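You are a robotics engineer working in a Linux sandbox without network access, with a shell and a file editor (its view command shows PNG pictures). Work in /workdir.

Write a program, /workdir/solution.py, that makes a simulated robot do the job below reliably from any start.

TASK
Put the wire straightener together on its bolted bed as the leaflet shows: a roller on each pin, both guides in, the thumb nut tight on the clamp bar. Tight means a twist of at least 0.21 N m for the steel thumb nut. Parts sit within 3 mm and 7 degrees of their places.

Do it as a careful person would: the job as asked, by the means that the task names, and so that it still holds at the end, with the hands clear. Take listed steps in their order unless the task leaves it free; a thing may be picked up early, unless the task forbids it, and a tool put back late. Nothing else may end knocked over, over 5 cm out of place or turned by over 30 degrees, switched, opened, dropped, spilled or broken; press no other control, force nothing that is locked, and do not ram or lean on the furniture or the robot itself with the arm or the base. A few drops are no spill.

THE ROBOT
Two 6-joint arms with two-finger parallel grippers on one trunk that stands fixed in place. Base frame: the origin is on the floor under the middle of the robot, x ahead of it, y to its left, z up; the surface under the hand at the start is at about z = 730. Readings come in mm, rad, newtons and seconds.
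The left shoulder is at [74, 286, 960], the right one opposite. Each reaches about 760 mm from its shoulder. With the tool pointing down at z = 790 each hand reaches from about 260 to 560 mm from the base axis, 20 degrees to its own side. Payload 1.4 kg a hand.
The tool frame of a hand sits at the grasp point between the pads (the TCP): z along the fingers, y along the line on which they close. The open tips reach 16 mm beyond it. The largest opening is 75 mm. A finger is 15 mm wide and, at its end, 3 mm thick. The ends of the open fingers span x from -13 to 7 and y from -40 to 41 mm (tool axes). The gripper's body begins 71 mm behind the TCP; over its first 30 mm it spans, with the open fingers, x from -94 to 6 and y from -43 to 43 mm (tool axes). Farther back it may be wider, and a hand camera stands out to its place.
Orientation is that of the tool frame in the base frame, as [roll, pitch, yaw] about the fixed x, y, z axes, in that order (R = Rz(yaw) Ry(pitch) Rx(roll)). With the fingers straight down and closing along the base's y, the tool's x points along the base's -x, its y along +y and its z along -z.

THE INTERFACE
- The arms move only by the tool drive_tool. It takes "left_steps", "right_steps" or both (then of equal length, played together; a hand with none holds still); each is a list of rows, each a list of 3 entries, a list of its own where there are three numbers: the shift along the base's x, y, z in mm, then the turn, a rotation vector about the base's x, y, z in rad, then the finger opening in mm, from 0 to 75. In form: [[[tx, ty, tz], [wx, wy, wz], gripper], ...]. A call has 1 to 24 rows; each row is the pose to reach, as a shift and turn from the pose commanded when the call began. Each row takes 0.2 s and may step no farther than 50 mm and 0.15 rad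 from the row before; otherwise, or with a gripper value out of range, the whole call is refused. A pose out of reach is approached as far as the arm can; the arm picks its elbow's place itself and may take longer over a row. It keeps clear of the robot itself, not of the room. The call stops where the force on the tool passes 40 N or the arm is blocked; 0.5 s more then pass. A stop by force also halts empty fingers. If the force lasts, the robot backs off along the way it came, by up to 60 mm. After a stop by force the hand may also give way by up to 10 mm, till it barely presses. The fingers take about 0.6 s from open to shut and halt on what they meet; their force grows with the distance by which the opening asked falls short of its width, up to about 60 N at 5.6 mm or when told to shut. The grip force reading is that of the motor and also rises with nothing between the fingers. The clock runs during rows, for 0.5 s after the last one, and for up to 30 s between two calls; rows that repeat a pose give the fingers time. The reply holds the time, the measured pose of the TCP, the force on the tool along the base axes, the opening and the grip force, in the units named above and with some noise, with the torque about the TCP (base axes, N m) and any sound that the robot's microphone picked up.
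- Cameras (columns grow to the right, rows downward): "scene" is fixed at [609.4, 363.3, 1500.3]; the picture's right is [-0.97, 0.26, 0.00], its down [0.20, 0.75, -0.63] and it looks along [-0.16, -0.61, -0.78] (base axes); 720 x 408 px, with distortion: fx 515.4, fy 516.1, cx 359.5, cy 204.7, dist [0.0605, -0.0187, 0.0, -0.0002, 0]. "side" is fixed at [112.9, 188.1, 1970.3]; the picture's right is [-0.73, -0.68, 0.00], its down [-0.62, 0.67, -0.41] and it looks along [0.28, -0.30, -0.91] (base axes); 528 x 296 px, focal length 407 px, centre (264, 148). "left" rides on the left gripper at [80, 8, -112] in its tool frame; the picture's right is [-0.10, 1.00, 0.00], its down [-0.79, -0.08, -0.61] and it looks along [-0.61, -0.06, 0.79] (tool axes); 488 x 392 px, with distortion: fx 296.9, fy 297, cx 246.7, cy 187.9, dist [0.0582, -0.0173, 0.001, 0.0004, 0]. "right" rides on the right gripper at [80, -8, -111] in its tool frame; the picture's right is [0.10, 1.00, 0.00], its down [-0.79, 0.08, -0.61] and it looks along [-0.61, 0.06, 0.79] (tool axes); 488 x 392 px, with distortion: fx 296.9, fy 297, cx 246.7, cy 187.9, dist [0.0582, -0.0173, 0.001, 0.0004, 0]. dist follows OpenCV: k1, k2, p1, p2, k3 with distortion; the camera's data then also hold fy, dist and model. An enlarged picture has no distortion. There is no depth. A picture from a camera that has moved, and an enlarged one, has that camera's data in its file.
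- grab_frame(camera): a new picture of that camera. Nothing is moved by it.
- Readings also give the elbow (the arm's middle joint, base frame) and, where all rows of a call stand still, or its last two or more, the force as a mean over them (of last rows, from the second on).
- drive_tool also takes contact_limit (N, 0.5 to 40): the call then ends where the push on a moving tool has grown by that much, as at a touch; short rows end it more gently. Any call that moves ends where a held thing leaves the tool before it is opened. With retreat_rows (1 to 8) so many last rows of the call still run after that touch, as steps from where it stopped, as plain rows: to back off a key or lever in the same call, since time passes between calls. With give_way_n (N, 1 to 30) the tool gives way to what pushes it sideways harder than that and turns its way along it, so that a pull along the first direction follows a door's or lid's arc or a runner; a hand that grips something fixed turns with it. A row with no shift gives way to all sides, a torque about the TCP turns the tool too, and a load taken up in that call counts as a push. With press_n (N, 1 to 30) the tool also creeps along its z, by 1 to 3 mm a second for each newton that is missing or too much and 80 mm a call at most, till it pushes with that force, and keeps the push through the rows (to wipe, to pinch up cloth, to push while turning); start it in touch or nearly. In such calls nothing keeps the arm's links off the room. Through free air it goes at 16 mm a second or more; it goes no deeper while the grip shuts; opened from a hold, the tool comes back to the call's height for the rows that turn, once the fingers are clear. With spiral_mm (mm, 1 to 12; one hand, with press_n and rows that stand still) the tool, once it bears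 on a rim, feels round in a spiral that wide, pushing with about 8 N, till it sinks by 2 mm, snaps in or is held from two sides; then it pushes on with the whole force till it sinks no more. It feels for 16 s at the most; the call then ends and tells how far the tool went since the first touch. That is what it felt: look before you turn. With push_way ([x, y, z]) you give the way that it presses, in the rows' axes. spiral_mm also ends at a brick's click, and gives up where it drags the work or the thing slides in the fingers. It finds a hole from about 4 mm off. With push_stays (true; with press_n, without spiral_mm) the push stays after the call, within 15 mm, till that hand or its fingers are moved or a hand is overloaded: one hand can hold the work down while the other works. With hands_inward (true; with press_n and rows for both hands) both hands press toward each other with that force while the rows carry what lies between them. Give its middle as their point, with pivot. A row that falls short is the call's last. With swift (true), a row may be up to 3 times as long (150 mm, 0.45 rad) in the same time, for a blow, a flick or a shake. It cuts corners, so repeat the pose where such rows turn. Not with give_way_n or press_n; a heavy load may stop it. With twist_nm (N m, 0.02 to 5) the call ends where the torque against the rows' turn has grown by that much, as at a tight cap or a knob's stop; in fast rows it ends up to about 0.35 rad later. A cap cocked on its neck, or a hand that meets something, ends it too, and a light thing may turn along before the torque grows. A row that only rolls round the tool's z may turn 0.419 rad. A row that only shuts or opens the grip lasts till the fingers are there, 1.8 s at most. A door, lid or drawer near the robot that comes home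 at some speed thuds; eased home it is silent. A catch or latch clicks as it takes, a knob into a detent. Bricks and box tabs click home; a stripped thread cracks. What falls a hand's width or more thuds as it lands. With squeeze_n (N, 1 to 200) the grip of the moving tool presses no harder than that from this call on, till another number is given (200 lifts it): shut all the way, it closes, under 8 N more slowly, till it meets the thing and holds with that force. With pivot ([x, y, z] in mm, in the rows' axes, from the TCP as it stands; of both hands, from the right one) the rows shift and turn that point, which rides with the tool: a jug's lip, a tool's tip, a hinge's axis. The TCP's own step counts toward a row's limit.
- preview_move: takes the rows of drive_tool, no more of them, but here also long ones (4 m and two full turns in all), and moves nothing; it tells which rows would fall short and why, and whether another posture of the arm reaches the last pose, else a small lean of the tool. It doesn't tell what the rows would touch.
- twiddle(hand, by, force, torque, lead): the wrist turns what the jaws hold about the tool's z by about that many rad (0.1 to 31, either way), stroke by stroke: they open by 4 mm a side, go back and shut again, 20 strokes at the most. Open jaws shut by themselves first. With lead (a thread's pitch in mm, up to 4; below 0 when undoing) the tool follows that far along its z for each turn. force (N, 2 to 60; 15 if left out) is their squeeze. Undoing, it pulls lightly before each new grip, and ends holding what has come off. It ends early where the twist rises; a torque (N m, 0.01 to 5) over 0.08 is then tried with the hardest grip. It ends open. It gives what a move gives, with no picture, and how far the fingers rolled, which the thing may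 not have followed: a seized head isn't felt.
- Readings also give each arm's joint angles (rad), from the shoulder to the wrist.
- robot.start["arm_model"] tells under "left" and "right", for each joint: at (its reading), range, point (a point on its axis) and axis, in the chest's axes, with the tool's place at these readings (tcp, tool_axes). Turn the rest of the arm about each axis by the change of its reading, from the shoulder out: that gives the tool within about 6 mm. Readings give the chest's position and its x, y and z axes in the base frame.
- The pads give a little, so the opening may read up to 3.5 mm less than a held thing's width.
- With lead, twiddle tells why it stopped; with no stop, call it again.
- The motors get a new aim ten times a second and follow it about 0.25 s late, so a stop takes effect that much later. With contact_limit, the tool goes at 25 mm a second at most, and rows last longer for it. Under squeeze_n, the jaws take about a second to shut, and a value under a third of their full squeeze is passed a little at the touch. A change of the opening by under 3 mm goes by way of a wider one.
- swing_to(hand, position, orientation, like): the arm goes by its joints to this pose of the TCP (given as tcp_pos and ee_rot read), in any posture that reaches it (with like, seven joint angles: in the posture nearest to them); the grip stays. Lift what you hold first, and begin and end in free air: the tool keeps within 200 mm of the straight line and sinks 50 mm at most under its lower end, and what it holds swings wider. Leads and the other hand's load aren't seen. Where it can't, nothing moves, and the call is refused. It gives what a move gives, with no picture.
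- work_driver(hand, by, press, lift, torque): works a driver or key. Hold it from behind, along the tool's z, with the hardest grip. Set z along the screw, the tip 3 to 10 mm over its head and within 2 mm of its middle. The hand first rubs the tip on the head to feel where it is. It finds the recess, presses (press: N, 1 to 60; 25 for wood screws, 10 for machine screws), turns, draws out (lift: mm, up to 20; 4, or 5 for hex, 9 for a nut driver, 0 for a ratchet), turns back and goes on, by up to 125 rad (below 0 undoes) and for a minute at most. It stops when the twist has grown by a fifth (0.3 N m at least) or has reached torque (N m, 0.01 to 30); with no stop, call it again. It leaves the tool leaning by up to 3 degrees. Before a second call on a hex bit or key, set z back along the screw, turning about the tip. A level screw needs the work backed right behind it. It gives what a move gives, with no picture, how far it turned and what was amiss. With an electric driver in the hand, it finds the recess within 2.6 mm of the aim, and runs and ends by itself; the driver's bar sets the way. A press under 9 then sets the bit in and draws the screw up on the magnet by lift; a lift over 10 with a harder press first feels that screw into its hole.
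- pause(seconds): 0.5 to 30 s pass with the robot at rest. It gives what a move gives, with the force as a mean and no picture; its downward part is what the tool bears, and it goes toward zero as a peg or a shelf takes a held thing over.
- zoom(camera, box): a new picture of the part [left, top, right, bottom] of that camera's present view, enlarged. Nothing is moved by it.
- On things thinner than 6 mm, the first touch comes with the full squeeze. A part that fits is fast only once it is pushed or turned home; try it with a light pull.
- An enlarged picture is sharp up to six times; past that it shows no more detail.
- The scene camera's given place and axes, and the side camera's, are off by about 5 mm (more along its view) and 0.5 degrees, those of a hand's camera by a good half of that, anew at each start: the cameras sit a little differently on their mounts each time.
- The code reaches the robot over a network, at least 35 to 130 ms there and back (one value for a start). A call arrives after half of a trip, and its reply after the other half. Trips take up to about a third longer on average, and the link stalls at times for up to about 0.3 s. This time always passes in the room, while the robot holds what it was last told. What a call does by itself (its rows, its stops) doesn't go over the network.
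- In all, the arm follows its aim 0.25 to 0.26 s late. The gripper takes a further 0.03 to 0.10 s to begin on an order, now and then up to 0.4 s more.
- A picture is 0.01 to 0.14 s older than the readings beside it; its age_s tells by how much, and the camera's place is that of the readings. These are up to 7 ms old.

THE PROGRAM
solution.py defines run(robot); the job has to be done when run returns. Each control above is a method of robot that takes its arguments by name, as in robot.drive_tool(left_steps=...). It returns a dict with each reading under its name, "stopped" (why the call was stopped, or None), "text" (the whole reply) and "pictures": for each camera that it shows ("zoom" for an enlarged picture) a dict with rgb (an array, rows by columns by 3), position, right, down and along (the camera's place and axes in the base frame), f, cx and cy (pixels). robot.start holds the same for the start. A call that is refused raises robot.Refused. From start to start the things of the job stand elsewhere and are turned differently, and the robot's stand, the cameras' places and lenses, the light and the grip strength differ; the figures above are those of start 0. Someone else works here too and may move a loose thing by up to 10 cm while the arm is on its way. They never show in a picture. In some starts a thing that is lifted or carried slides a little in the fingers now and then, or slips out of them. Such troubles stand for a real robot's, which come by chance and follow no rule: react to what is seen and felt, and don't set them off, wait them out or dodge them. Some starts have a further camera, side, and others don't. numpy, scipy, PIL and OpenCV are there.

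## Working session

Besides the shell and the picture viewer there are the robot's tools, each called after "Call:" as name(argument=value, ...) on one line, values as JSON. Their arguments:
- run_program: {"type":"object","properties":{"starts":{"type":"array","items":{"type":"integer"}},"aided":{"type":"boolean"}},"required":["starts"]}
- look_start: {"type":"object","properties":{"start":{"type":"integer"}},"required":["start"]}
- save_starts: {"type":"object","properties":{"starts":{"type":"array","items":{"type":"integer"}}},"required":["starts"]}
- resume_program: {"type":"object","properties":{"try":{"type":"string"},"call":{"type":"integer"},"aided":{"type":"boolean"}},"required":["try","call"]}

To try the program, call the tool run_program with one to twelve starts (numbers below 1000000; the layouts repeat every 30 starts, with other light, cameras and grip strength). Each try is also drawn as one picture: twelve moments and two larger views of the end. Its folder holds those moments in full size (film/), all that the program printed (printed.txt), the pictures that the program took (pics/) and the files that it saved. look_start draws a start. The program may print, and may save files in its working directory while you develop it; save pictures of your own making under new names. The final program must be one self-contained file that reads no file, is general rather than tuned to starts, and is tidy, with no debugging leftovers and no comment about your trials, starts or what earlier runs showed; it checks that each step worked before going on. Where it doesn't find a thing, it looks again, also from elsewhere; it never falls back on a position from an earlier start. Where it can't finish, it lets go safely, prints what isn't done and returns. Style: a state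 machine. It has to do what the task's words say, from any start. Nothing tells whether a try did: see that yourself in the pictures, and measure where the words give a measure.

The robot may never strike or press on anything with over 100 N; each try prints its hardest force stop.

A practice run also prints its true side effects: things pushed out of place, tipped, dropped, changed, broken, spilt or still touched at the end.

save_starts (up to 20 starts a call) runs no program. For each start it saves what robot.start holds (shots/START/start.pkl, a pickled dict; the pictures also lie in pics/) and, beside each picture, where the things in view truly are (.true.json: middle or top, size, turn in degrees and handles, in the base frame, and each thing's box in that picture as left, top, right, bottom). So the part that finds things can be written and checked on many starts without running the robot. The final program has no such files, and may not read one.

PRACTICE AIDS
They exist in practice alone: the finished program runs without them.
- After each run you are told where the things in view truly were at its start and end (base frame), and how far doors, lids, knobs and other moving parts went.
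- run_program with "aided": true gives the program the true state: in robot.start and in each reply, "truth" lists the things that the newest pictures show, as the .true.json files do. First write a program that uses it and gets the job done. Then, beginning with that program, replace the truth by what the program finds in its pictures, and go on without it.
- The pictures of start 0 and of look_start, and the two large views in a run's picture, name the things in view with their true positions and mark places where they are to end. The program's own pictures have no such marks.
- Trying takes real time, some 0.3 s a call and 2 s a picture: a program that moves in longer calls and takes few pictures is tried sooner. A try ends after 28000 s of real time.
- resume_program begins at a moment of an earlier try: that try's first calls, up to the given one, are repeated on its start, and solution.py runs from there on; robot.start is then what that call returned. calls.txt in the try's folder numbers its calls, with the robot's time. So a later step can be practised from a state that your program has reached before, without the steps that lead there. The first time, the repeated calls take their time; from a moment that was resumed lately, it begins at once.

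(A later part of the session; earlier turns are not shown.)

```bash
cd /workdir; cat src/p6*.py
```

```text
# ---------------------------------------------------------------------------- planning

CARRY_HEIGHT = 70                       # nothing on the table or the bed stands taller
PINCH = np.array([2, 0, 10.5])          # where the pads take a thing, in the tool frame
FINGERTIP = np.array([(FINGER_FRONT, 0, 16), (-4.4, 0, 16), (-27.6, 0, -12.45)])
FINGER_SKIN = np.minimum(np.vstack([solid.skin(step) for solid, step in zip(FINGER, (5, 9, 14, 22))]),
                         (99, 99, FINGERTIP[0, 2]))
BODY_SKIN = np.vstack([solid.skin(22) for solid in HAND_BODY]
                      + [solid.skin(11) for solid in CAMERA_BODY])
PICK_ROOM, RELEASE_ROOM = 8, 6          # how much wider than a thing the fingers open round it
AZIMUTHS, TILTS = np.arange(0, 360, 10) * DEG, np.r_[-45:51:5, 53, 56] * DEG
ARMS_APART = 200


def hand_points(opening):
    finger = FINGER_SKIN + (0, opening / 2, 0)
    return np.vstack([finger, finger * (1, -1, 1), BODY_SKIN])


def facing(azimuth, tilt):
    """The hand with its fingers leaning by tilt toward an azimuth, closing level."""
    return about(Z, azimuth) @ about(Y, -np.asarray(tilt)) @ FLIP


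@dataclass
class Room:
    """What stands round the table."""
    near_edge: float
    right_edge: float
    easel: np.ndarray
    base: np.ndarray
    scene: View

    def __post_init__(self):
        self.wall_y = self.right_edge - 8
        wall = cuboid((-900, 900), (self.wall_y - 300, self.wall_y), (-100, 900))
        self.stand = cuboid((-300, STAND_FRONT + 1), (-600, 600), (0, STAND_TOP + 5)).moved(self.base)
        wedge = np.vstack([LEAFLET - 4 * X, LEAFLET[:2] + 300 * X])
        self.leaflet = Solid(wedge * (1, 1.02, 1.03)).moved(self.easel)
        self.stand.berth, self.leaflet.berth = 11, 6
        self.solids = [wall, self.stand, self.leaflet]

    def on_table(self, points, rim=0):
        return ((points[..., 0] > self.near_edge + rim) & (points[..., 1] > self.right_edge + rim)
                & (self.leaflet.distance(points * (1, 1, 0) + 12 * Z) > -8))

    def shows_table(self, view, pixels):
        """Which pixels of a view have the table behind them, and not what stands round it."""
        points = view.ground(pixels)
        return self.on_table(points, 2) & ~hidden(view.eye, points + Z, self.solids)

    def way_out(self, points, margin):
        """The shift that takes points up over the table, and clear of what stands round it."""
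        up = max(0, CARRY_HEIGHT + margin - points[:, 2].min()) * Z
        aside = max(0, self.wall_y + 6 + margin - points[:, 1].min()) * Y
        ahead = max(0, 16 + margin - self.stand.distance(points + up).min()) * self.base[:3, 0]
        x, y, z = apply(inv(self.easel), points + up).T
        depth, half, height = LEAFLET[2]
        beyond = np.minimum(x - z * depth / height, 3 * (half - abs(y))) + 16 + margin
        return up + aside + ahead - max(0, beyond.max()) * self.easel[:3, 0]


def crowding(tools, opening, solids):
    """A cost for how near the hand comes to solids at each pose; infinite where it meets one."""
    points = hand_points(opening)
    margins = 0.3 + 0.045 * np.maximum(0, norm(points[:, ::2] - PINCH[::2], axis=1) - 12)
    placed = np.einsum("nij,pj->npi", tools[:, :3, :3], points) + tools[:, None, :3, 3]
    over_table = (placed[..., 2] - margins).min(1, where=points[:, 2] < -20, initial=99)
    cost = np.where((over_table < 0) | (placed[..., 2].min(1) < 0), np.inf, np.exp(-over_table / 3))
    for solid in solids:
        reach = 4 + 4 * solid.berth
        low, high = solid.corners.min(0) - reach, solid.corners.max(0) + reach
        if not len(tools) or (tools[:, :3, 3].min(0) - high).max() > 220 \
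                or (low - tools[:, :3, 3].max(0)).max() > 220:
            continue
        poses, close = np.nonzero(placed[..., 2] < high[2])
        near = placed[poses, close]
        inside = ((near > low) & (near < high)).all(1)
        clear = np.full(len(tools), 99.0)
        np.minimum.at(clear, poses[inside], solid.distance(near[inside]) - margins[close[inside]])
        cost += np.where(clear < 0, np.inf, solid.berth / 2 * np.exp(-np.maximum(clear, 0) / solid.berth))
    return cost


def elbow_room(arm, tools):
    """How far, seen from above, an arm keeps at each pose from the other, which makes way."""
    wrist, shoulder = (tools @ (-FLANGE[0], 0, -FLANGE[1], 1))[..., :2], arm.shoulder[:2, 3]
    start, end = apply(arm.other.rests[-1] @ inv(REST), [(-90, 0, 0), (245, 0, 0)])[:, :2]
    way = end - start
    points = np.array([shoulder + share * (wrist - shoulder) for share in (0.7, 0.85, 1)]) - start
    return norm(points - np.clip(points @ way / (way @ way), 0, 1)[..., None] * way, axis=-1).min(0)


def strain(arm, tools):
    """A cost for how awkward each pose is for an arm; infinite where it is out of reach."""
    links, span = arm.links_for(tools)
    room = np.minimum(links - JOINT_RANGES[:, 0], JOINT_RANGES[:, 1] - links).min(-1)
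    tilt = np.arctan2(-tools[..., 2, 0], -tools[..., 2, 2])
    spare = LONGEST_SPAN - 3 - span
    apart = elbow_room(arm, tools) - ARMS_APART
    cost = ((np.maximum(0, span - 480) / 22) ** 2 + 6 * np.exp(-np.maximum(spare, 0) / 3)
            + 2 * np.exp(-np.maximum(room, 0) / (5 * DEG)) + ((tilt - 12 * DEG) / (28 * DEG)) ** 2
            + 0.3 * links[..., 5] ** 2 + links[..., 4] ** 2 + 4 * np.exp(-np.maximum(apart, 0) / 15))
    for tool in arm.shunned:
        cost += 3 * np.exp(-(((tools - tool)[..., :3, :] / (0.3, 0.3, 0.3, 60)) ** 2).sum((-2, -1)))
    unable = (spare < 0) | (room < 2.5 * DEG) | (apart < 0) | (tools[..., 2, 2] > -0.45)
    return np.where(unable, np.inf, cost)


def effort(arm, tools, opening, solids, lift=0):
    """The cost of working at each pose, from which the hand has to rise by lift."""
    cost = np.maximum(strain(arm, tools), strain(arm, shift(0, 0, lift) @ tools))
    able = np.isfinite(cost)
    if able.any():
        _, first, same = np.unique(tools[able].round(3) + 0.0, axis=0, return_index=True,
                                   return_inverse=True)
        cost[able] += crowding(tools[able][first], opening, solids)[same.ravel()]
    return cost


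def glaring(kind, tools):
    """At which poses the hand's camera looks nearly straight down on the nut. Its top glares
    then, and the picture does not tell how far off it is."""
    return (tools[..., 2, 0] > 0.2) & (kind is NUT)


def blind(arm, tools, point, solids):
    """At which of these poses a solid stands between the hand's camera and a point."""
    return hidden(point, (tools @ arm.mount)[:, :3, 3], solids)


def grips(thing, rough=False):
    """The ways to take a thing as it lies: a width, tool poses, and a cost for each pose.
    Rough ways meet a thing askew, which does for taking it to a better place."""
    kind, pose, corners = thing.kind, thing.pose, thing.corners
    if kind.turns == 0 and abs(pose[2, 2]) > 0.9:
        ways = [(AZIMUTHS, 0)]
    else:
        skews = np.array((0, -15, 15, -30, 30, 45) if rough and kind not in (ROLLER, NUT) else (0,))
        ways = [(np.arctan2(axis[1], axis[0]) + np.array([-90, 90]) * DEG, skew)
                for axis in pose[:3, :3].T if abs(axis[2]) < 0.4 for skew in skews * DEG]
    for azimuths, skew in ways:
        length, width, _ = np.ptp(corners @ about(Z, azimuths[0])[:3, :3], axis=0)
        width = min((width + 20 * abs(np.sin(skew))) / np.cos(skew),
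                    np.ptp(corners @ about(Z, azimuths[0] + skew)[:3, 1]))
        if width > (65 if length > 30 or skew == 0 else 25):
            continue
        steps = 8 if length > 60 else 6 if length > 34 else 0 if upright(pose) else 2
        offsets = np.unique(np.arange(-2, 3) * steps)
        azimuth, tilt, offset = np.array(list(itertools.product(azimuths, TILTS, offsets))).T
        tools = facing(azimuth + skew, tilt)
        ahead = about(Z, azimuth)[:, :2, 0] * offset[:, None]
        tools[:, :2, 3] = thing.at[:2] + ahead - tools[:, :2, :3] @ PINCH
        low, high = corners[:, 2].min(), corners[:, 2].max()
        bite = kind.bite if abs(pose[2, 2]) > 0.9 else (high - low) / 2 + 4
        tools[:, 2, 3] = max(high - bite, 1.5) - (tools[:, 2, :3] @ FINGERTIP.T).min(1)
        grazing = (tilt > 26 * DEG) & (not upright(pose))
        yield width, tools, abs(skew) / DEG / (6 if width < 20 else 1) + (offset / 10) ** 2 + 15 * grazing


def equivalents(kind, pose):
    """All poses in which a thing looks and works the same as in this one."""
    turns = pose @ about(Z, np.arange(0, 360, 360 / (kind.turns or 36)) * DEG)
    return np.vstack([turns, turns @ about(X, np.pi)]) if kind in (PIN, ROLLER) else turns


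@dataclass
class Plan:
    """An arm, how it holds a thing, and the pose to bring the thing to."""
    cost: float = np.inf
    arm: object = None
    width: float = 0
    grip: np.ndarray = None     # the tool's pose in the thing's frame
    goal: np.ndarray = None
    thing: Thing = None
    seat: object = None

    def __post_init__(self):
        self.start = self.thing and self.thing.pose


@dataclass
class Choice:
    """Grips of one width that an arm has on a thing: tool poses in its frame, and their costs."""
    arm: object
    width: float
    grips: np.ndarray
    costs: np.ndarray


def pick_choices(arms, thing, solids, rough=False):
    """The grips that the arms can make on a thing where it lies."""
    choices, lift = [], 50 if not upright(thing.pose) else 18 if thing.kind is PIN else 0
    for arm, (width, tools, costs) in itertools.product(arms, list(grips(thing, rough))):
        costs = costs + effort(arm, tools, width + PICK_ROOM, solids, lift)
        able = np.isfinite(costs)
        if able.any():
            costs = costs[able] + 4 * blind(arm, shift(0, 0, 12) @ tools[able], thing.at, solids)
            choices.append(Choice(arm, width, inv(thing.pose) @ tools[able], costs))
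    return choices


def placing_costs(choice, seat, solids):
    """The poses that a part may take in a seat, and the cost of each with each grip."""
    goals = equivalents(seat.kind, seat.at_depth(seat.depth))
    tools = (goals[:, None] @ choice.grips).reshape(-1, 4, 4)
    costs = effort(choice.arm, tools, choice.width + RELEASE_ROOM, solids, seat.depth + 4)
    if seat.depth:
        costs[glaring(seat.kind, tools)] = np.inf
    return goals, choice.costs + costs.reshape(len(goals), -1)


def best_plan(choices, thing, seat, solids):
    """The cheapest of these grips for also putting the thing in a seat."""
    best = Plan()
    for choice in choices:
        goals, costs = placing_costs(choice, seat, solids)
        goal, grip = np.unravel_index(costs.argmin(), costs.shape)
        if costs.min() < best.cost:
            best = Plan(costs.min(), choice.arm, choice.width, choice.grips[grip], goals[goal],
                        thing, seat)
    return best


def table_costs(choice, rest):
    """The cost of each grip on a part that rests on the bare table in this way."""
    tools = rest @ choice.grips
    costs = np.where(tools[:, 2, 2] < -0.45, choice.costs, np.inf)
    able = np.isfinite(costs)
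    if able.any():
        costs[able] += crowding(tools[able], choice.width + PICK_ROOM, [])
    return costs


def least_strain(choices, rest, poses):
    """For each pose of a part on the table, about the least cost of working on it there."""
    least = np.full(len(poses), np.inf)
    for choice in choices:
        costs = table_costs(choice, rest)
        for i in np.argsort(costs)[:min(10, np.isfinite(costs).sum())]:
            least = np.minimum(least, costs[i] + strain(choice.arm, poses @ choice.grips[i]))
    return least


def stopover_plan(choices, arms, thing, seat, solids, room):
    """The best way to set a part down, with one of these grips, on a free place of the table:
    standing, so that it can go on to its seat, or else lying so that it can be stood up."""
    kind = thing.kind
    spots = grid((-230, 100), (-300, 181), 30).reshape(-1, 3)
    free = np.min([solid.distance(spots + 4 * Z) for solid in solids], 0) - norm(kind.size) / 2
    able = (free > 10) & room.on_table(spots, 70)
    unseen = ~room.scene.inside(room.scene.project(spots), 15)
    drawbacks = (3 * np.exp(-free / 20) + norm(spots, axis=1) / 200 + 4 * unseen)[able]
    places = np.array([shift(spot) @ about(Z, np.arange(0, 360, 15) * DEG) for spot in spots[able]])
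    alike = equivalents(kind, np.eye(4))[::1 if kind.turns else 36]
    inward = [Choice(c.arm, c.width, (alike[:, None] @ c.grips).reshape(-1, 4, 4),
                     np.tile(c.costs, len(alike))) for c in choices]

    def onward_costs(choice, rest):
        if upright(rest):
            return placing_costs(choice, seat, solids)[1].min(0)
        return table_costs(choice, kind.rests[0]) + 15

    best = Plan()
    for rest in kind.rests[:1] if upright(thing.pose) else kind.rests:
        onward = [Choice(arm, width, inv(rest) @ tools, costs)
                  for arm in arms for width, tools, costs in grips(Thing(kind, rest))]
        for choice in onward:
            choice.costs = onward_costs(choice, rest)
        poses = (places @ rest).reshape(-1, 4, 4)
        costs = least_strain(inward, rest, poses) + np.minimum(least_strain(onward, rest, poses), 60)
        costs = costs.reshape(len(places), -1) + drawbacks[:, None]
        for spot in np.argsort(costs.min(1))[:12]:
            stop = Thing(kind, places[spot, costs[spot].argmin()] @ rest)
            plan = best_plan(choices, thing, Seat(kind, stop.pose, 0, 0), solids)
            plan.cost += drawbacks[spot]
            if plan.cost + 15 * (not upright(rest)) < best.cost:
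                later = [onward_costs(choice, rest).min() for choice in pick_choices(arms, stop, solids)]
                plan.cost += min([60, *later])
                best = min(best, plan, key=lambda plan: plan.cost)
    return best


@dataclass(eq=False)
class Seat:
    """A part's place on the bed, or a stopover on the table."""
    kind: Kind
    pose: np.ndarray
    rim: float                  # the height at which the part's underside first meets it
    depth: float                # how far the hand takes the part in before it lets go
    host: object = None         # the seat of the part that this one goes into or onto
    thing: Thing = None         # the part that was put here
    checked: bool = False       # whether it has been seen to sit right

    @property
    def mouth(self):
        """The middle of the rim, wherever the host truly sits."""
        mouth = np.r_[self.pose[:2, 3], self.rim]
        if self.host and self.host.thing:
            mouth[:2] = apply(self.host.thing.pose @ inv(self.host.pose), mouth)[:2]
        return mouth

    @property
    def place(self):
        """The pose in which the part is to end."""
        return pose_of(self.pose[:3, :3], np.r_[self.mouth[:2], self.pose[2, 3]])

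    def at_depth(self, depth):
        """The pose of a part that has gone in so far."""
        half = abs(self.pose[2, :3]) @ self.kind.size / 2
        return pose_of(self.pose[:3, :3], self.mouth + (half - depth) * Z)


def leaflet_seats():
    """The places of all parts, in the leaflet's order; far ones come before near ones."""
    block = Seat(BLOCK, shift(2.85, 0, 18) @ about(Z, -90 * DEG), RAIL_TOP, 8)
    pins = [Seat(PIN, block.pose @ shift(hole, 13), RAIL_TOP, 14, block) for hole in BLOCK_HOLES]
    pins += [Seat(PIN, shift(hole, 31), RAIL_TOP, 14) for hole in RAIL_HOLES]
    return [block,
            Seat(BAR, shift(STUD, 32) @ about(Z, 90 * DEG), STUD_TOP, 24),
            Seat(NUT, shift(STUD, 45.5), STUD_TOP, 2),
            *pins,
            *[Seat(ROLLER, shift(pin.pose[:2, 3], 33), PIN_TOP, 12, pin) for pin in pins],
            *[Seat(GUIDE, shift(place, 28) @ about(Z, 90 * DEG), RAIL_TOP, 14) for place in SOCKETS]]


class Search:
    """Where to aim next at a seat's mouth, given where the tries that missed it came down."""
    OFFSETS = grid((-3.5, 3.6), (-3.5, 3.6), 0.25)[..., :2].reshape(-1, 2)

    def __init__(self, play):
        self.play = play                # how far off a part may come down and still go in
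        self.odds = (1 + (self.OFFSETS ** 2).sum(1) / 2.5) ** -3
        self.drift = np.zeros(2)        # how far from its aim the hand tends to come down
        self.misses = 0

    def chances(self, landings, blur):
        apart = norm((landings[:, None] - self.OFFSETS) / self.play, axis=-1)
        return 1 / (1 + np.exp((apart - 1) / blur))

    @property
    def aim(self):
        return self.OFFSETS[(self.chances(self.OFFSETS, 0.4) @ self.odds).argmax()] - self.drift

    def missed(self, landing):
        self.drift = self.drift + np.clip(0.5 * (landing - self.aim - self.drift), -1, 1)
        self.odds = self.odds * (1 - 0.92 * self.chances(landing[None], 0.2)[0])
        self.misses += 1
```

```bash
cd /workdir; sed -n 1,470p src/p7*.py
```

```text
# ---------------------------------------------------------------------------- the job

CALIBRATION_VIEWS = [(0, 30, 0, 200), (35, 25, 0, 150), (-35, 25, 0, 150), (0, 12, 18, 130),
                     (0, 48, -15, 150)]     # azimuth, tilt, side tilt (degrees) and distance
SEARCH_SPOTS = [(x, y, 0) for x in (-190, 30) for y in (-320, -110, 90, 280)]
SURE = 0.56                                 # the score from which a find is taken for true
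MOST_SETBACKS = 8                           # for one part
MOST_MISSES = 12                            # of a seat's mouth, with one grip
THREAD_PITCH, NUT_OPENING = 1.25, 41
NUT_TWIST, NUT_HELD_TWIST = 0.45, 0.26      # N m beyond the running nut's: at one step, at two


class State(enum.Enum):
    LOCATE = enum.auto()
    CALIBRATE = enum.auto()
    SURVEY = enum.auto()
    SEARCH = enum.auto()
    CONFIRM = enum.auto()
    FIND_TOP = enum.auto()
    CHOOSE = enum.auto()
    APPROACH = enum.auto()
    GRASP = enum.auto()
    CARRY = enum.auto()
    SET_DOWN = enum.auto()
    INSERT = enum.auto()
    LOWER = enum.auto()
    LOWER_BAR = enum.auto()
    THREAD = enum.auto()
    RELEASE = enum.auto()
    CHECK = enum.auto()
    SHOVE = enum.auto()
    TIGHTEN = enum.auto()
    INSPECT = enum.auto()
    RECOVER = enum.auto()
    FINISH = enum.auto()
    DONE = enum.auto()


class Job:
    """The state machine. Each state is a method of the same name that gives the next state, or
    raises a Setback, which leads to RECOVER."""

    def __init__(self, robot):
        self.robot = robot
        self.arms = [Arm(robot, side) for side in SHOULDERS]
        self.arms[1].other, self.arms[0].other = self.arms
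        self.room = None
        self.scene = None
        self.seats = leaflet_seats()
        self.loose = []                 # the things that stand on the table or in the rack
        self.leads = []                 # what may be a missing part, till it is seen from near by
        self.doubtful = []              # what may be one even then, to be tried when nothing else is
        self.unsearched = []            # the stretches of the table that the hands have yet to look at
        self.first_tiles = []           # the scene camera's pictures from before anything was moved
        self.first_places = {}          # the corners of each part in them
        self.last_tiles = []
        self.plan = Plan()
        self.hold = np.eye(4)           # the held thing's pose in the tool frame
        self.taken_with = np.eye(4)     # the tool's pose when it took that thing
        self.probe = None
        self.touch = None               # the tool's pose when the held part last stood on a rim
        self.farness = collections.Counter()    # how much too far off each hand sees each kind
        self.tight = False
        self.setbacks = collections.Counter()

    def work(self):
        state = State.LOCATE
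        while state is not State.DONE:
            state = self.step(state)

    def step(self, state):
        try:
            return getattr(self, state.name.lower())()
        except (Setback, self.robot.Refused) as setback:
            print(f"Setback in {state.name}: {setback}")
            self.note_setback()
            return State.DONE if state is State.FINISH else State.RECOVER

    def note_setback(self, weight=1):
        """Counts a setback against the present step, and steers later plans off the failed one."""
        self.setbacks[self.next_seat] += weight
        if self.plan.grip is not None:
            self.plan.arm.shunned += [pose @ self.plan.grip for pose in (self.plan.start, self.plan.goal)]

    # ---- what is where

    @property
    def next_seat(self):
        return next((seat for seat in self.seats
                     if not seat.checked or seat.kind is NUT and not self.tight), None)

    @property
    def things(self):
        return self.loose + [seat.thing for seat in self.seats if seat.thing]

    def missing(self, kinds):
        """Those of these kinds that are not all accounted for."""
        return [kind for kind in kinds if sum(thing.kind is kind for thing in self.things) < kind.count]

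    def free_seat(self, kind):
        return next(seat for seat in self.seats if seat.kind is kind and not seat.thing)

    def solids(self, *without):
        return [solid for thing in self.things if thing not in without for solid in thing.solids()]

    def obstacles(self, *without):
        return BED.solids + self.room.solids + self.solids(*without)

    def scene_view(self, box=None):
        if box is None:
            view = View(self.robot.grab_frame(camera="scene")["pictures"]["scene"])
        else:
            view = View(self.robot.zoom(camera="scene", box=box)["pictures"]["zoom"])
        view.pose = self.scene.pose @ inv(self.scene.read_pose) @ view.read_pose
        view.screens = self.room.solids
        view.table = table_colour(view, self.things)
        return view

    def hand_view(self, arm, points=None):
        view = arm.picture(points)
        view.screens = [solid.moved(arm.tool) for solid in hand_solids(arm.gap)[:-2]]
        view.screens += self.room.solids
        view.table = table_colour(view, self.things)
        return view

    def hand_by_bed(self, arm, wide=False):
        """Looks at the bed. Gives the view from where the hand truly is, and the bed's fit."""
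        view = self.hand_view(arm)
        held = self.plan.thing.kind.shape.placed(arm.tool @ self.hold) if len(arm.load) else []
        view.screens += held
        screened, believed = view.behind(self.solids()), view.pose
        found = Fit(np.eye(4)) if wide else find_camera(screened, spread(3, 3, 1, 1))
        if found.support < 0.55:
            screened.pose = believed
            found = find_camera(screened, spread(15, 15, 4, 4), wide=True)
        view.pose = screened.pose
        view.screens = [solid.moved(view.pose @ inv(believed)) for solid in view.screens]
        return view, found

    def sight_bed(self, arm, wide=False):
        """Corrects the arm's place by the bed, if that shows. Gives the view."""
        view, found = self.hand_by_bed(arm, wide)
        if found.support > 0.5:
            arm.learn_place(view.pose @ inv(arm.mount), min(1, 0.5 / found.doubt[:3].max()))
        return view

    def sight_thing(self, arm, thing, radius):
        """Finds a thing near its known place with the hand's camera, and corrects that. Gives the view."""
        kind, first = thing.kind, radius > 6
        points = np.vstack([thing.corners + way * (radius + 6) for way in (X, -X, Y, -Y)])
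        view = self.hand_view(arm, points).behind(BED.solids + self.solids(thing))
        if not first and view.outline(kind.shape, thing.pose)[3] < 0.4:
            return view
        level, lying = abs(thing.pose[2, :3]).max() > 0.999, abs(thing.pose[2, 2]) < 0.9
        turns = np.arange(0, 360, 6) if kind is GUIDE or lying else np.arange(-8, 9, 4)
        turns = turns if first and (kind.turns or lying) else [0]
        poses = [motion(np.r_[0, 0, 0, Z * turn * DEG], thing.at) @ thing.pose for turn in turns]
        seen = locate(view, kind, poses, radius, spread(4, 2, 0.1 if level else 3, 8), 6)
        if not lying and glaring(kind, arm.tool):
            seen.pose[:3, 3] = toward(view.eye, seen.at, max(thing.at[2], kind.size[2] / 2))
        if seen.score < 0.35 + 0.2 * (norm(seen.at - thing.at) > 1.6 * radius):
            if lying and not first:
                return view
            self.loose.remove(thing)
            raise Setback(f"the {kind.name} is not where it was")
        alike = equivalents(kind, seen.pose)
        if kind is GUIDE and lying:
            alike = np.vstack([alike, alike @ about(X, np.pi)])
        thing.pose = min(alike, key=lambda pose: norm(between(thing.pose, pose)[3:]))
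        return view

    def sight_hold(self, arm):
        """Measures how the held thing sits in the fingers, in which it may have slid."""
        kind, centre = self.plan.thing.kind, self.hold[:3, 3]
        if not self.holding(arm):
            raise Setback(f"the {kind.name} slipped out")
        points = apply(arm.tool @ self.hold, kind.corners * 1.15 + 3 * np.sign(kind.corners))
        view = self.hand_view(arm, points).seen_from(arm.tool)
        coarse = view.excerpt(centre, norm(kind.size) / 2 + 12, 1.6)
        poses = [motion(np.r_[0, 0, 0, Y * turn * DEG], PINCH) @ self.hold for turn in range(-35, 36, 5)]
        if kind is GUIDE or self.plan.seat not in self.seats:
            poses += list(self.hold @ about(self.plan.thing.pose[2, :3], np.arange(-45, 46, 6) * DEG))
        guesses = [shift(view.pose[:3, :2] @ slide / coarse.scale(centre) * (1, 0, 1)) @ pose
                   for _, pose, slide in best_slides(coarse, coarse.edge_maps(1.2), kind.shape, poses, 16, 3)]
        widths = (*np.geomspace(max(2, view.scale(centre) * 1.4), 1.4, 4), 1, 0.7)
        doubt = np.r_[2, 0.5, 2, np.array([1, 1 if kind is PIN else 1.8, 3]) * DEG]
        found = likeliest([fit(view, kind.shape, guess, doubt, widths, pivot=PINCH)
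                           for guess in (self.hold, *guesses)])
        if found.support > 0.42 and not (upright(arm.tool @ self.hold) and glaring(kind, arm.tool)):
            self.hold = found.pose
            arm.load = apply(self.hold, kind.corners)

    def sight_host(self, view, seat):
        """Measures where the part truly sits that another is to go into or onto."""
        host = seat.host.thing
        doubt = spread(0.3, 0.1, 0.2, 1) if host.kind is PIN else spread(0.7, 0.2, 0.2, 1)
        found = fit(view.behind(BED.solids + self.solids(host)), host.kind.shape, seat.host.place, doubt)
        if found.support > 0.5 and found.shown > 0.3:
            host.pose = found.pose

    def lower_end(self, tool):
        """Where the held part's lower end is with the tool at a pose."""
        pose = tool @ self.hold
        return apply(pose, (0, 0, -self.plan.thing.kind.size[2] / 2 * np.sign(pose[2, 2])))

    def sight_depth(self, arm):
        """How deep the held part is in its seat. The readings can't tell, as the hand bends under load."""
        view, found = self.hand_by_bed(arm)
        bend = 0 if found.support > 0.5 else 2.5
        self.touch = shift(0, 0, bend) @ view.pose @ inv(arm.mount)
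        return self.plan.seat.rim - self.lower_end(self.touch)[2]

    def draw_hold_nearer(self, arm, distance):
        """Moves the held part's believed place along the line on which the camera sees its end."""
        sight = arm.mount[:3, 3] - apply(inv(arm.tool), self.lower_end(arm.tool))
        self.hold = shift(sight / norm(sight) * distance) @ self.hold

    def learn_from_miss(self, arm):
        """Notes where the part came down. A picture tells poorly how far off a slim part is;
        that it stood on the rim tells it well."""
        seat, end = self.plan.seat, self.lower_end(self.touch)
        if seat.kind in (PIN, GUIDE) and abs(seat.rim - end[2]) < 5:
            sight = apply(self.touch, arm.mount[:3, 3]) - end
            nearer = np.clip((seat.rim - end[2]) * norm(sight) / max(sight[2], 40), -5, 5)
            self.draw_hold_nearer(arm, nearer)
            self.farness[arm, seat.kind] += 0.6 * nearer * (self.probe.misses == 0)
        self.probe.missed((self.lower_end(self.touch) - seat.mouth)[:2])

    def sight_seat(self, view, seat):
        """The fit of a part in its seat, or else somewhere above it."""
        place, kind = seat.place, seat.kind
        view = view.behind(BED.solids + self.solids(seat.thing))
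        guesses = [shift(0, 0, up) @ place for up in np.arange(0, seat.at_depth(-2)[2, 3] - place[2, 3], 4)]
        if kind is BLOCK:
            guesses += [shift(0, out * side, 4.3) @ place @ about(Y, 5.4 * DEG * side)
                        for side in (-1, 1) for out in (2, 5, 8, 11, 14)]
        widths = (*np.geomspace(max(2, view.scale(place[:3, 3])), 1.4, 3), 1, 0.7)
        doubt = spread(1.2, 1.5, 2, 2) if kind is BLOCK else spread(0.7, 1.5, 0.1, 2)
        return likeliest([fit(view, kind.shape, guess, doubt, widths) for guess in guesses])

    def overlook(self, arm, point, azimuth, tilt=25, side=0, distance=75):
        """Takes the open hand to where its camera has a clear view of a point."""
        outward = np.arctan2(*(point - arm.shoulder[:3, 3])[1::-1])
        turn = about(Z, outward) @ about(X, side * DEG) @ facing(azimuth * DEG, tilt * DEG)
        self.bring(arm, shift(point) @ turn @ shift(30, 0, -distance), 75.0, 30)

    def look_down(self, arm, point, azimuth, distance):
        """Takes the open hand to a steep view of a point: from farther back, from right above or
        from another side where it has to. Tells whether there is such a view."""
        outward = np.arctan2(*(point - arm.shoulder[:3, 3])[1::-1])
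        step, turn = np.array(list(itertools.product(range(-6, 9), (0, -15, 15, -40, 40)))).T
        tilt, back = np.minimum(5 + 6 * step, 35), distance + 25 * np.maximum(step, 0)
        tools = shift(point) @ facing(outward + (azimuth + turn) * DEG, tilt * DEG)
        tools[:, :3, 3] += tools[:, :3, 0] * 30 - tools[:, :3, 2] * back[:, None]
        costs = effort(arm, tools, 75, self.room.solids) + abs(step) + abs(turn) / 12
        costs += 8 * blind(arm, tools, point - 25 * X, self.room.solids)
        if np.isfinite(costs.min()):
            self.bring(arm, tools[costs.argmin()], 75.0, 15)
        return np.isfinite(costs.min())

    def examine(self, arm, seat):
        """Looks whether a part is in its seat, from other sides too if it does not seem so."""
        corners, fits = apply(seat.place, seat.kind.corners), []
        for azimuth in (None, -30, 30):
            if azimuth is not None:
                self.overlook(arm, seat.mouth, azimuth)
            self.sight_bed(arm)
            view = self.hand_view(arm, np.vstack([corners, corners + 20 * Z]))
            sight = view.eye - seat.mouth
            if norm(sight[:2]) > 0.35 * sight[2]:
                fits.append(self.sight_seat(view, seat))
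                if seated(seat, fits[-1]):
                    return fits[-1]
        return max(fits, key=lambda found: found.support, default=Fit(seat.place))

    # ---- the arms

    def lay_out_rests(self):
        """Works out where each arm can wait, from straight ahead outward as far as the wall lets it."""
        for arm, outward in zip(self.arms, (1, -1)):
            rests = arm.shoulder @ about(Z, outward * np.arange(-20, 61, 5) * DEG) @ REST
            clear = [apply(rest, BODY_SKIN)[:, 1].min() > self.room.wall_y + 22 for rest in rests]
            rests = list(rests[:max(1, np.cumprod(clear).sum())])
            arm.rests = rests[4:] or rests[-1:]

    def nearest_arm(self, point):
        return min(self.arms, key=lambda arm: norm(arm.shoulder[:3, 3] - point))

    def shade(self, arm, tool):
        """How much of the table an arm hides from the scene camera at a pose."""
        joints = [frame[:3, 3] for frame in joint_frames(arm.links_for(tool)[0])]
        points = apply(arm.shoulder, np.linspace(joints[:-1], joints[1:], 6).reshape(-1, 3))
        points = np.vstack([points, apply(tool, BODY_SKIN[::8])])
        eye = self.scene.eye
        shadow = eye + (points - eye) * eye[2] / (eye[2] - points[:, 2:])
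        beyond = (abs(shadow[:, :2] - (-50, -75)) - (250, 350)).max(1)
        return ramp(beyond, 90, -30) @ ramp(self.room.stand.distance(shadow), -20, 60)

    def park(self, arm, rest):
        if arm.parked is not rest:
            arm.opening = 75.0
            try:
                arm.travel(rest, self.room)
            except Setback:
                arm.rests = arm.rests[:-2] or arm.rests[:1]
                raise
            arm.parked = rest

    def bring(self, arm, goal, opening, extra=0):
        """Clears the other arm away, and takes this one over a goal."""
        self.park(arm.other, arm.other.rests[-1])
        arm.opening = opening
        arm.travel(goal, self.room, extra)

    def holding(self, arm):
        return arm.opening == 0 and min(self.plan.thing.kind.size) - 4 < arm.gap < self.plan.width + 2.5

    def let_go(self, arm, opening, rise):
        """Opens the fingers and takes them straight up, clear of everything."""
        arm.load = np.empty((0, 3))
        arm.set_fingers(opening)
        start = arm.tool
        arm.glide(shift(0, 0, rise) @ start, 8, 0)
        arm.glide(arm.clear(shift(0, 0, rise) @ start, self.room), 20)

    def goal_tool(self, depth, aside=(0, 0)):
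        """The tool's pose that has the held part so deep in its seat."""
        position = self.plan.seat.at_depth(depth)[:3, 3] + np.r_[aside, 0]
        return pose_of(self.plan.goal[:3, :3], position) @ inv(self.hold)

    def eased_aside(self, arm):
        """How far off the seat's middle the hand has to stay so as not to bear on its sides."""
        mouth = self.plan.seat.mouth
        return np.clip(twist_of(arm.tool @ inv(self.goal_tool(4)), mouth)[:2], -2, 2)

    def replan(self, seat):
        """Plans anew for the part in the hand: to a seat, else to a stopover, else back where it was."""
        arm, thing, solids = self.plan.arm, self.plan.thing, self.obstacles()
        choices = [Choice(arm, arm.gap + 1, inv(self.hold)[None], np.zeros(1))]
        plan = best_plan(choices, thing, seat, solids) if seat else Plan()
        if not plan.arm:
            plan = stopover_plan(choices, self.arms, thing, self.free_seat(thing.kind), solids, self.room)
        if not plan.arm:
            pose = pose_of((self.taken_with @ self.hold)[:3, :3], thing.at)
            back = Seat(thing.kind, pose, thing.corners[:, 2].min(), 0)
            plan = Plan(0, arm, arm.gap + 1, inv(self.hold), pose, thing, back)
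        self.plan = plan
        return State.CARRY

    def hold_changed(self):
        change = between(self.hold, inv(self.plan.grip))
        return norm(change[:3]) > 5 or norm(change[3:]) > 5 * DEG

    # ---- the states: finding and choosing

    def locate(self):
        """Finds the bed with the scene camera, and with it the frame that all places are kept in."""
        if self.setbacks:
            for arm in self.arms:
                arm.send([REST] * 3)
        scene = View(self.robot.grab_frame(camera="scene")["pictures"]["scene"])
        bed = find_bed(scene).pose
        box = scene.box_round(apply(bed, BED.solids[0].corners * 1.2))
        found = fit(View(self.robot.zoom(camera="scene", box=box)["pictures"]["zoom"]),
                    BED, bed, spread(10, 8, 0.5, 3))
        if found.support < 0.42:
            raise Setback("the bed is not in sight")
        scene.pose = inv(found.pose) @ scene.read_pose
        scene.table = table_colour(scene)
        base = true_base(scene, inv(shift(found.pose[:2, 3], TABLE_HEIGHT) @ about(Z, yaw_of(found.pose))))
        self.scene, self.room = scene, Room(*table_edges(scene), find_easel(scene), base, scene)
        for arm in self.arms:
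            arm.find_fingers(arm.lens)
            arm.shoulder = base @ arm.shoulder
        self.lay_out_rests()
        return State.CALIBRATE

    def calibrate(self):
        """Shows each hand the bed from several sides, to learn the errors of its arm."""
        for arm in self.arms:
            self.plan = Plan(arm=arm)
            for view in CALIBRATION_VIEWS:
                self.overlook(arm, np.zeros(3), *view)
                self.sight_bed(arm, wide=True)
            if len(arm.sightings) < 3:
                raise Setback(f"the {arm.side} hand does not see the bed")
        return State.SURVEY

    def survey(self):
        """Finds the loose things with the scene camera. After the first time it looks only for
        those that have moved, and these count as no more than leads."""
        for arm in sorted(self.arms, key=lambda arm: arm.parked is not None):
            self.park(arm, min(arm.rests, key=lambda rest: self.shade(arm, rest)))
        self.scene = self.scene_view()
        boxes = tile_boxes(self.scene, grid((-310, 230), (-450, 330), 20).reshape(-1, 3))
        tiles = [self.scene_view(box) for box in boxes]
        if self.first_tiles:
            self.forget_moved(tiles)
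        for kind in (RACK, BLOCK, REEL):
            self.loose += sift(self.finds([self.scene], [kind], fallen=False), self.things)
        pins = [pin for rack in self.loose if rack.kind is RACK for pin in self.pins_in(rack)]
        if self.first_tiles:
            self.leads = sift(pins + self.finds(tiles, PARTS, fallen=True), self.things, 0.3, 2)
        else:
            self.loose += sift(pins, self.things)
            found = self.finds(tiles, PARTS[:-1], fallen=False)
            self.loose += sift(found, self.things, SURE)
            self.leads = sift(found, self.things, 0.3, 2)
            self.first_tiles = tiles
            self.first_places = {thing: thing.corners for thing in self.loose + self.leads}
        self.last_tiles, self.doubtful = tiles, []
        last = self.plan.thing.at * (1, 1, 0) if self.plan.thing else np.zeros(3)
        self.unsearched = sorted([last, *SEARCH_SPOTS], key=lambda spot: norm(spot - last))
        self.leads.sort(key=lambda lead: norm(lead.at - last) / 1000 + 0.1 * on_bed(lead.at) - lead.score)
        return State.CHOOSE

    def forget_moved(self, tiles):
        """Forgets the things whose places look different from last time, and marks the pixels
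        that have changed since the first time, or showed a part then that is lost now."""
        changes = [tile.change_since(last) for tile, last in zip(tiles, self.last_tiles)]
        for thing in list(self.loose):
            there = [change[tile.silhouette(thing.corners) > 0] for tile, change in zip(tiles, changes)]
            if np.concatenate([[0], *there]).mean() > 0.2:
                self.loose.remove(thing)
        lost = [corners for thing, corners in self.first_places.items() if thing not in self.things]
        for tile, first in zip(tiles, self.first_tiles):
            tile.fresh = np.max([tile.change_since(first), *map(tile.silhouette, lost)], 0)

    def finds(self, views, kinds, fallen):
        """What these views show of those of these kinds that are not all accounted for."""
        return [thing for view, kind in itertools.product(views, self.missing(kinds))
                for thing in detect(view, kind, self.things, self.room, fallen)]

    def pins_in(self, rack):
        """What an enlarged picture of the rack shows in each of its holes."""
        corners = apply(rack.pose, RACK.shape.solids[0].corners * (1.5, 1.2, 1))
        view = self.scene_view(self.scene.box_round(np.vstack([corners, corners + 50 * Z])))
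        rack.pose = fit(view, RACK.shape, rack.pose, spread(3, 0.7, 0.2, 3)).pose
        fits = [fit(view.behind(rack.solids()), PIN.shape, rack.pose @ shift(hole, 20),
                    spread(1.5, 0.7, 0.5, 1)) for hole in RACK_HOLES]
        return [Thing(PIN, found.pose, found.support, view.eye) for found in fits]

    def search(self):
        """Looks at one more stretch of the table with a hand's camera, for a missing part."""
        seat = self.next_seat
        if not self.unsearched:
            self.setbacks[seat] += 3
            found = sift([thing for thing in self.doubtful if thing.kind is seat.kind], self.things)
            if not found:
                raise Setback(f"no {seat.kind.name} is to be seen")
            self.loose.append(found[0])
            self.doubtful.remove(found[0])
            return State.CHOOSE
        spot = self.unsearched.pop(0)
        self.plan = Plan(arm=self.nearest_arm(spot))
        if self.look_down(self.plan.arm, spot, 0, 130):
            found = self.finds([self.hand_view(self.plan.arm)], [seat.kind], fallen=True)
            self.leads = sift(found, self.things, 0.5, 1)
        return State.CHOOSE

    def confirm(self):
        """Looks at a lead from two sides, to see whether a missing part is there and how it lies."""
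        lead = self.leads.pop(0)
        arm, solids, views = self.nearest_arm(lead.at), BED.solids + self.solids(), []
        self.plan = Plan(arm=arm)
        for azimuth in (-35, 35):
            if self.look_down(arm, lead.at, azimuth, 70):
                points = lead.at + (30 + max(lead.kind.size) / 2) * np.array([X, -X, Y, -Y])
```

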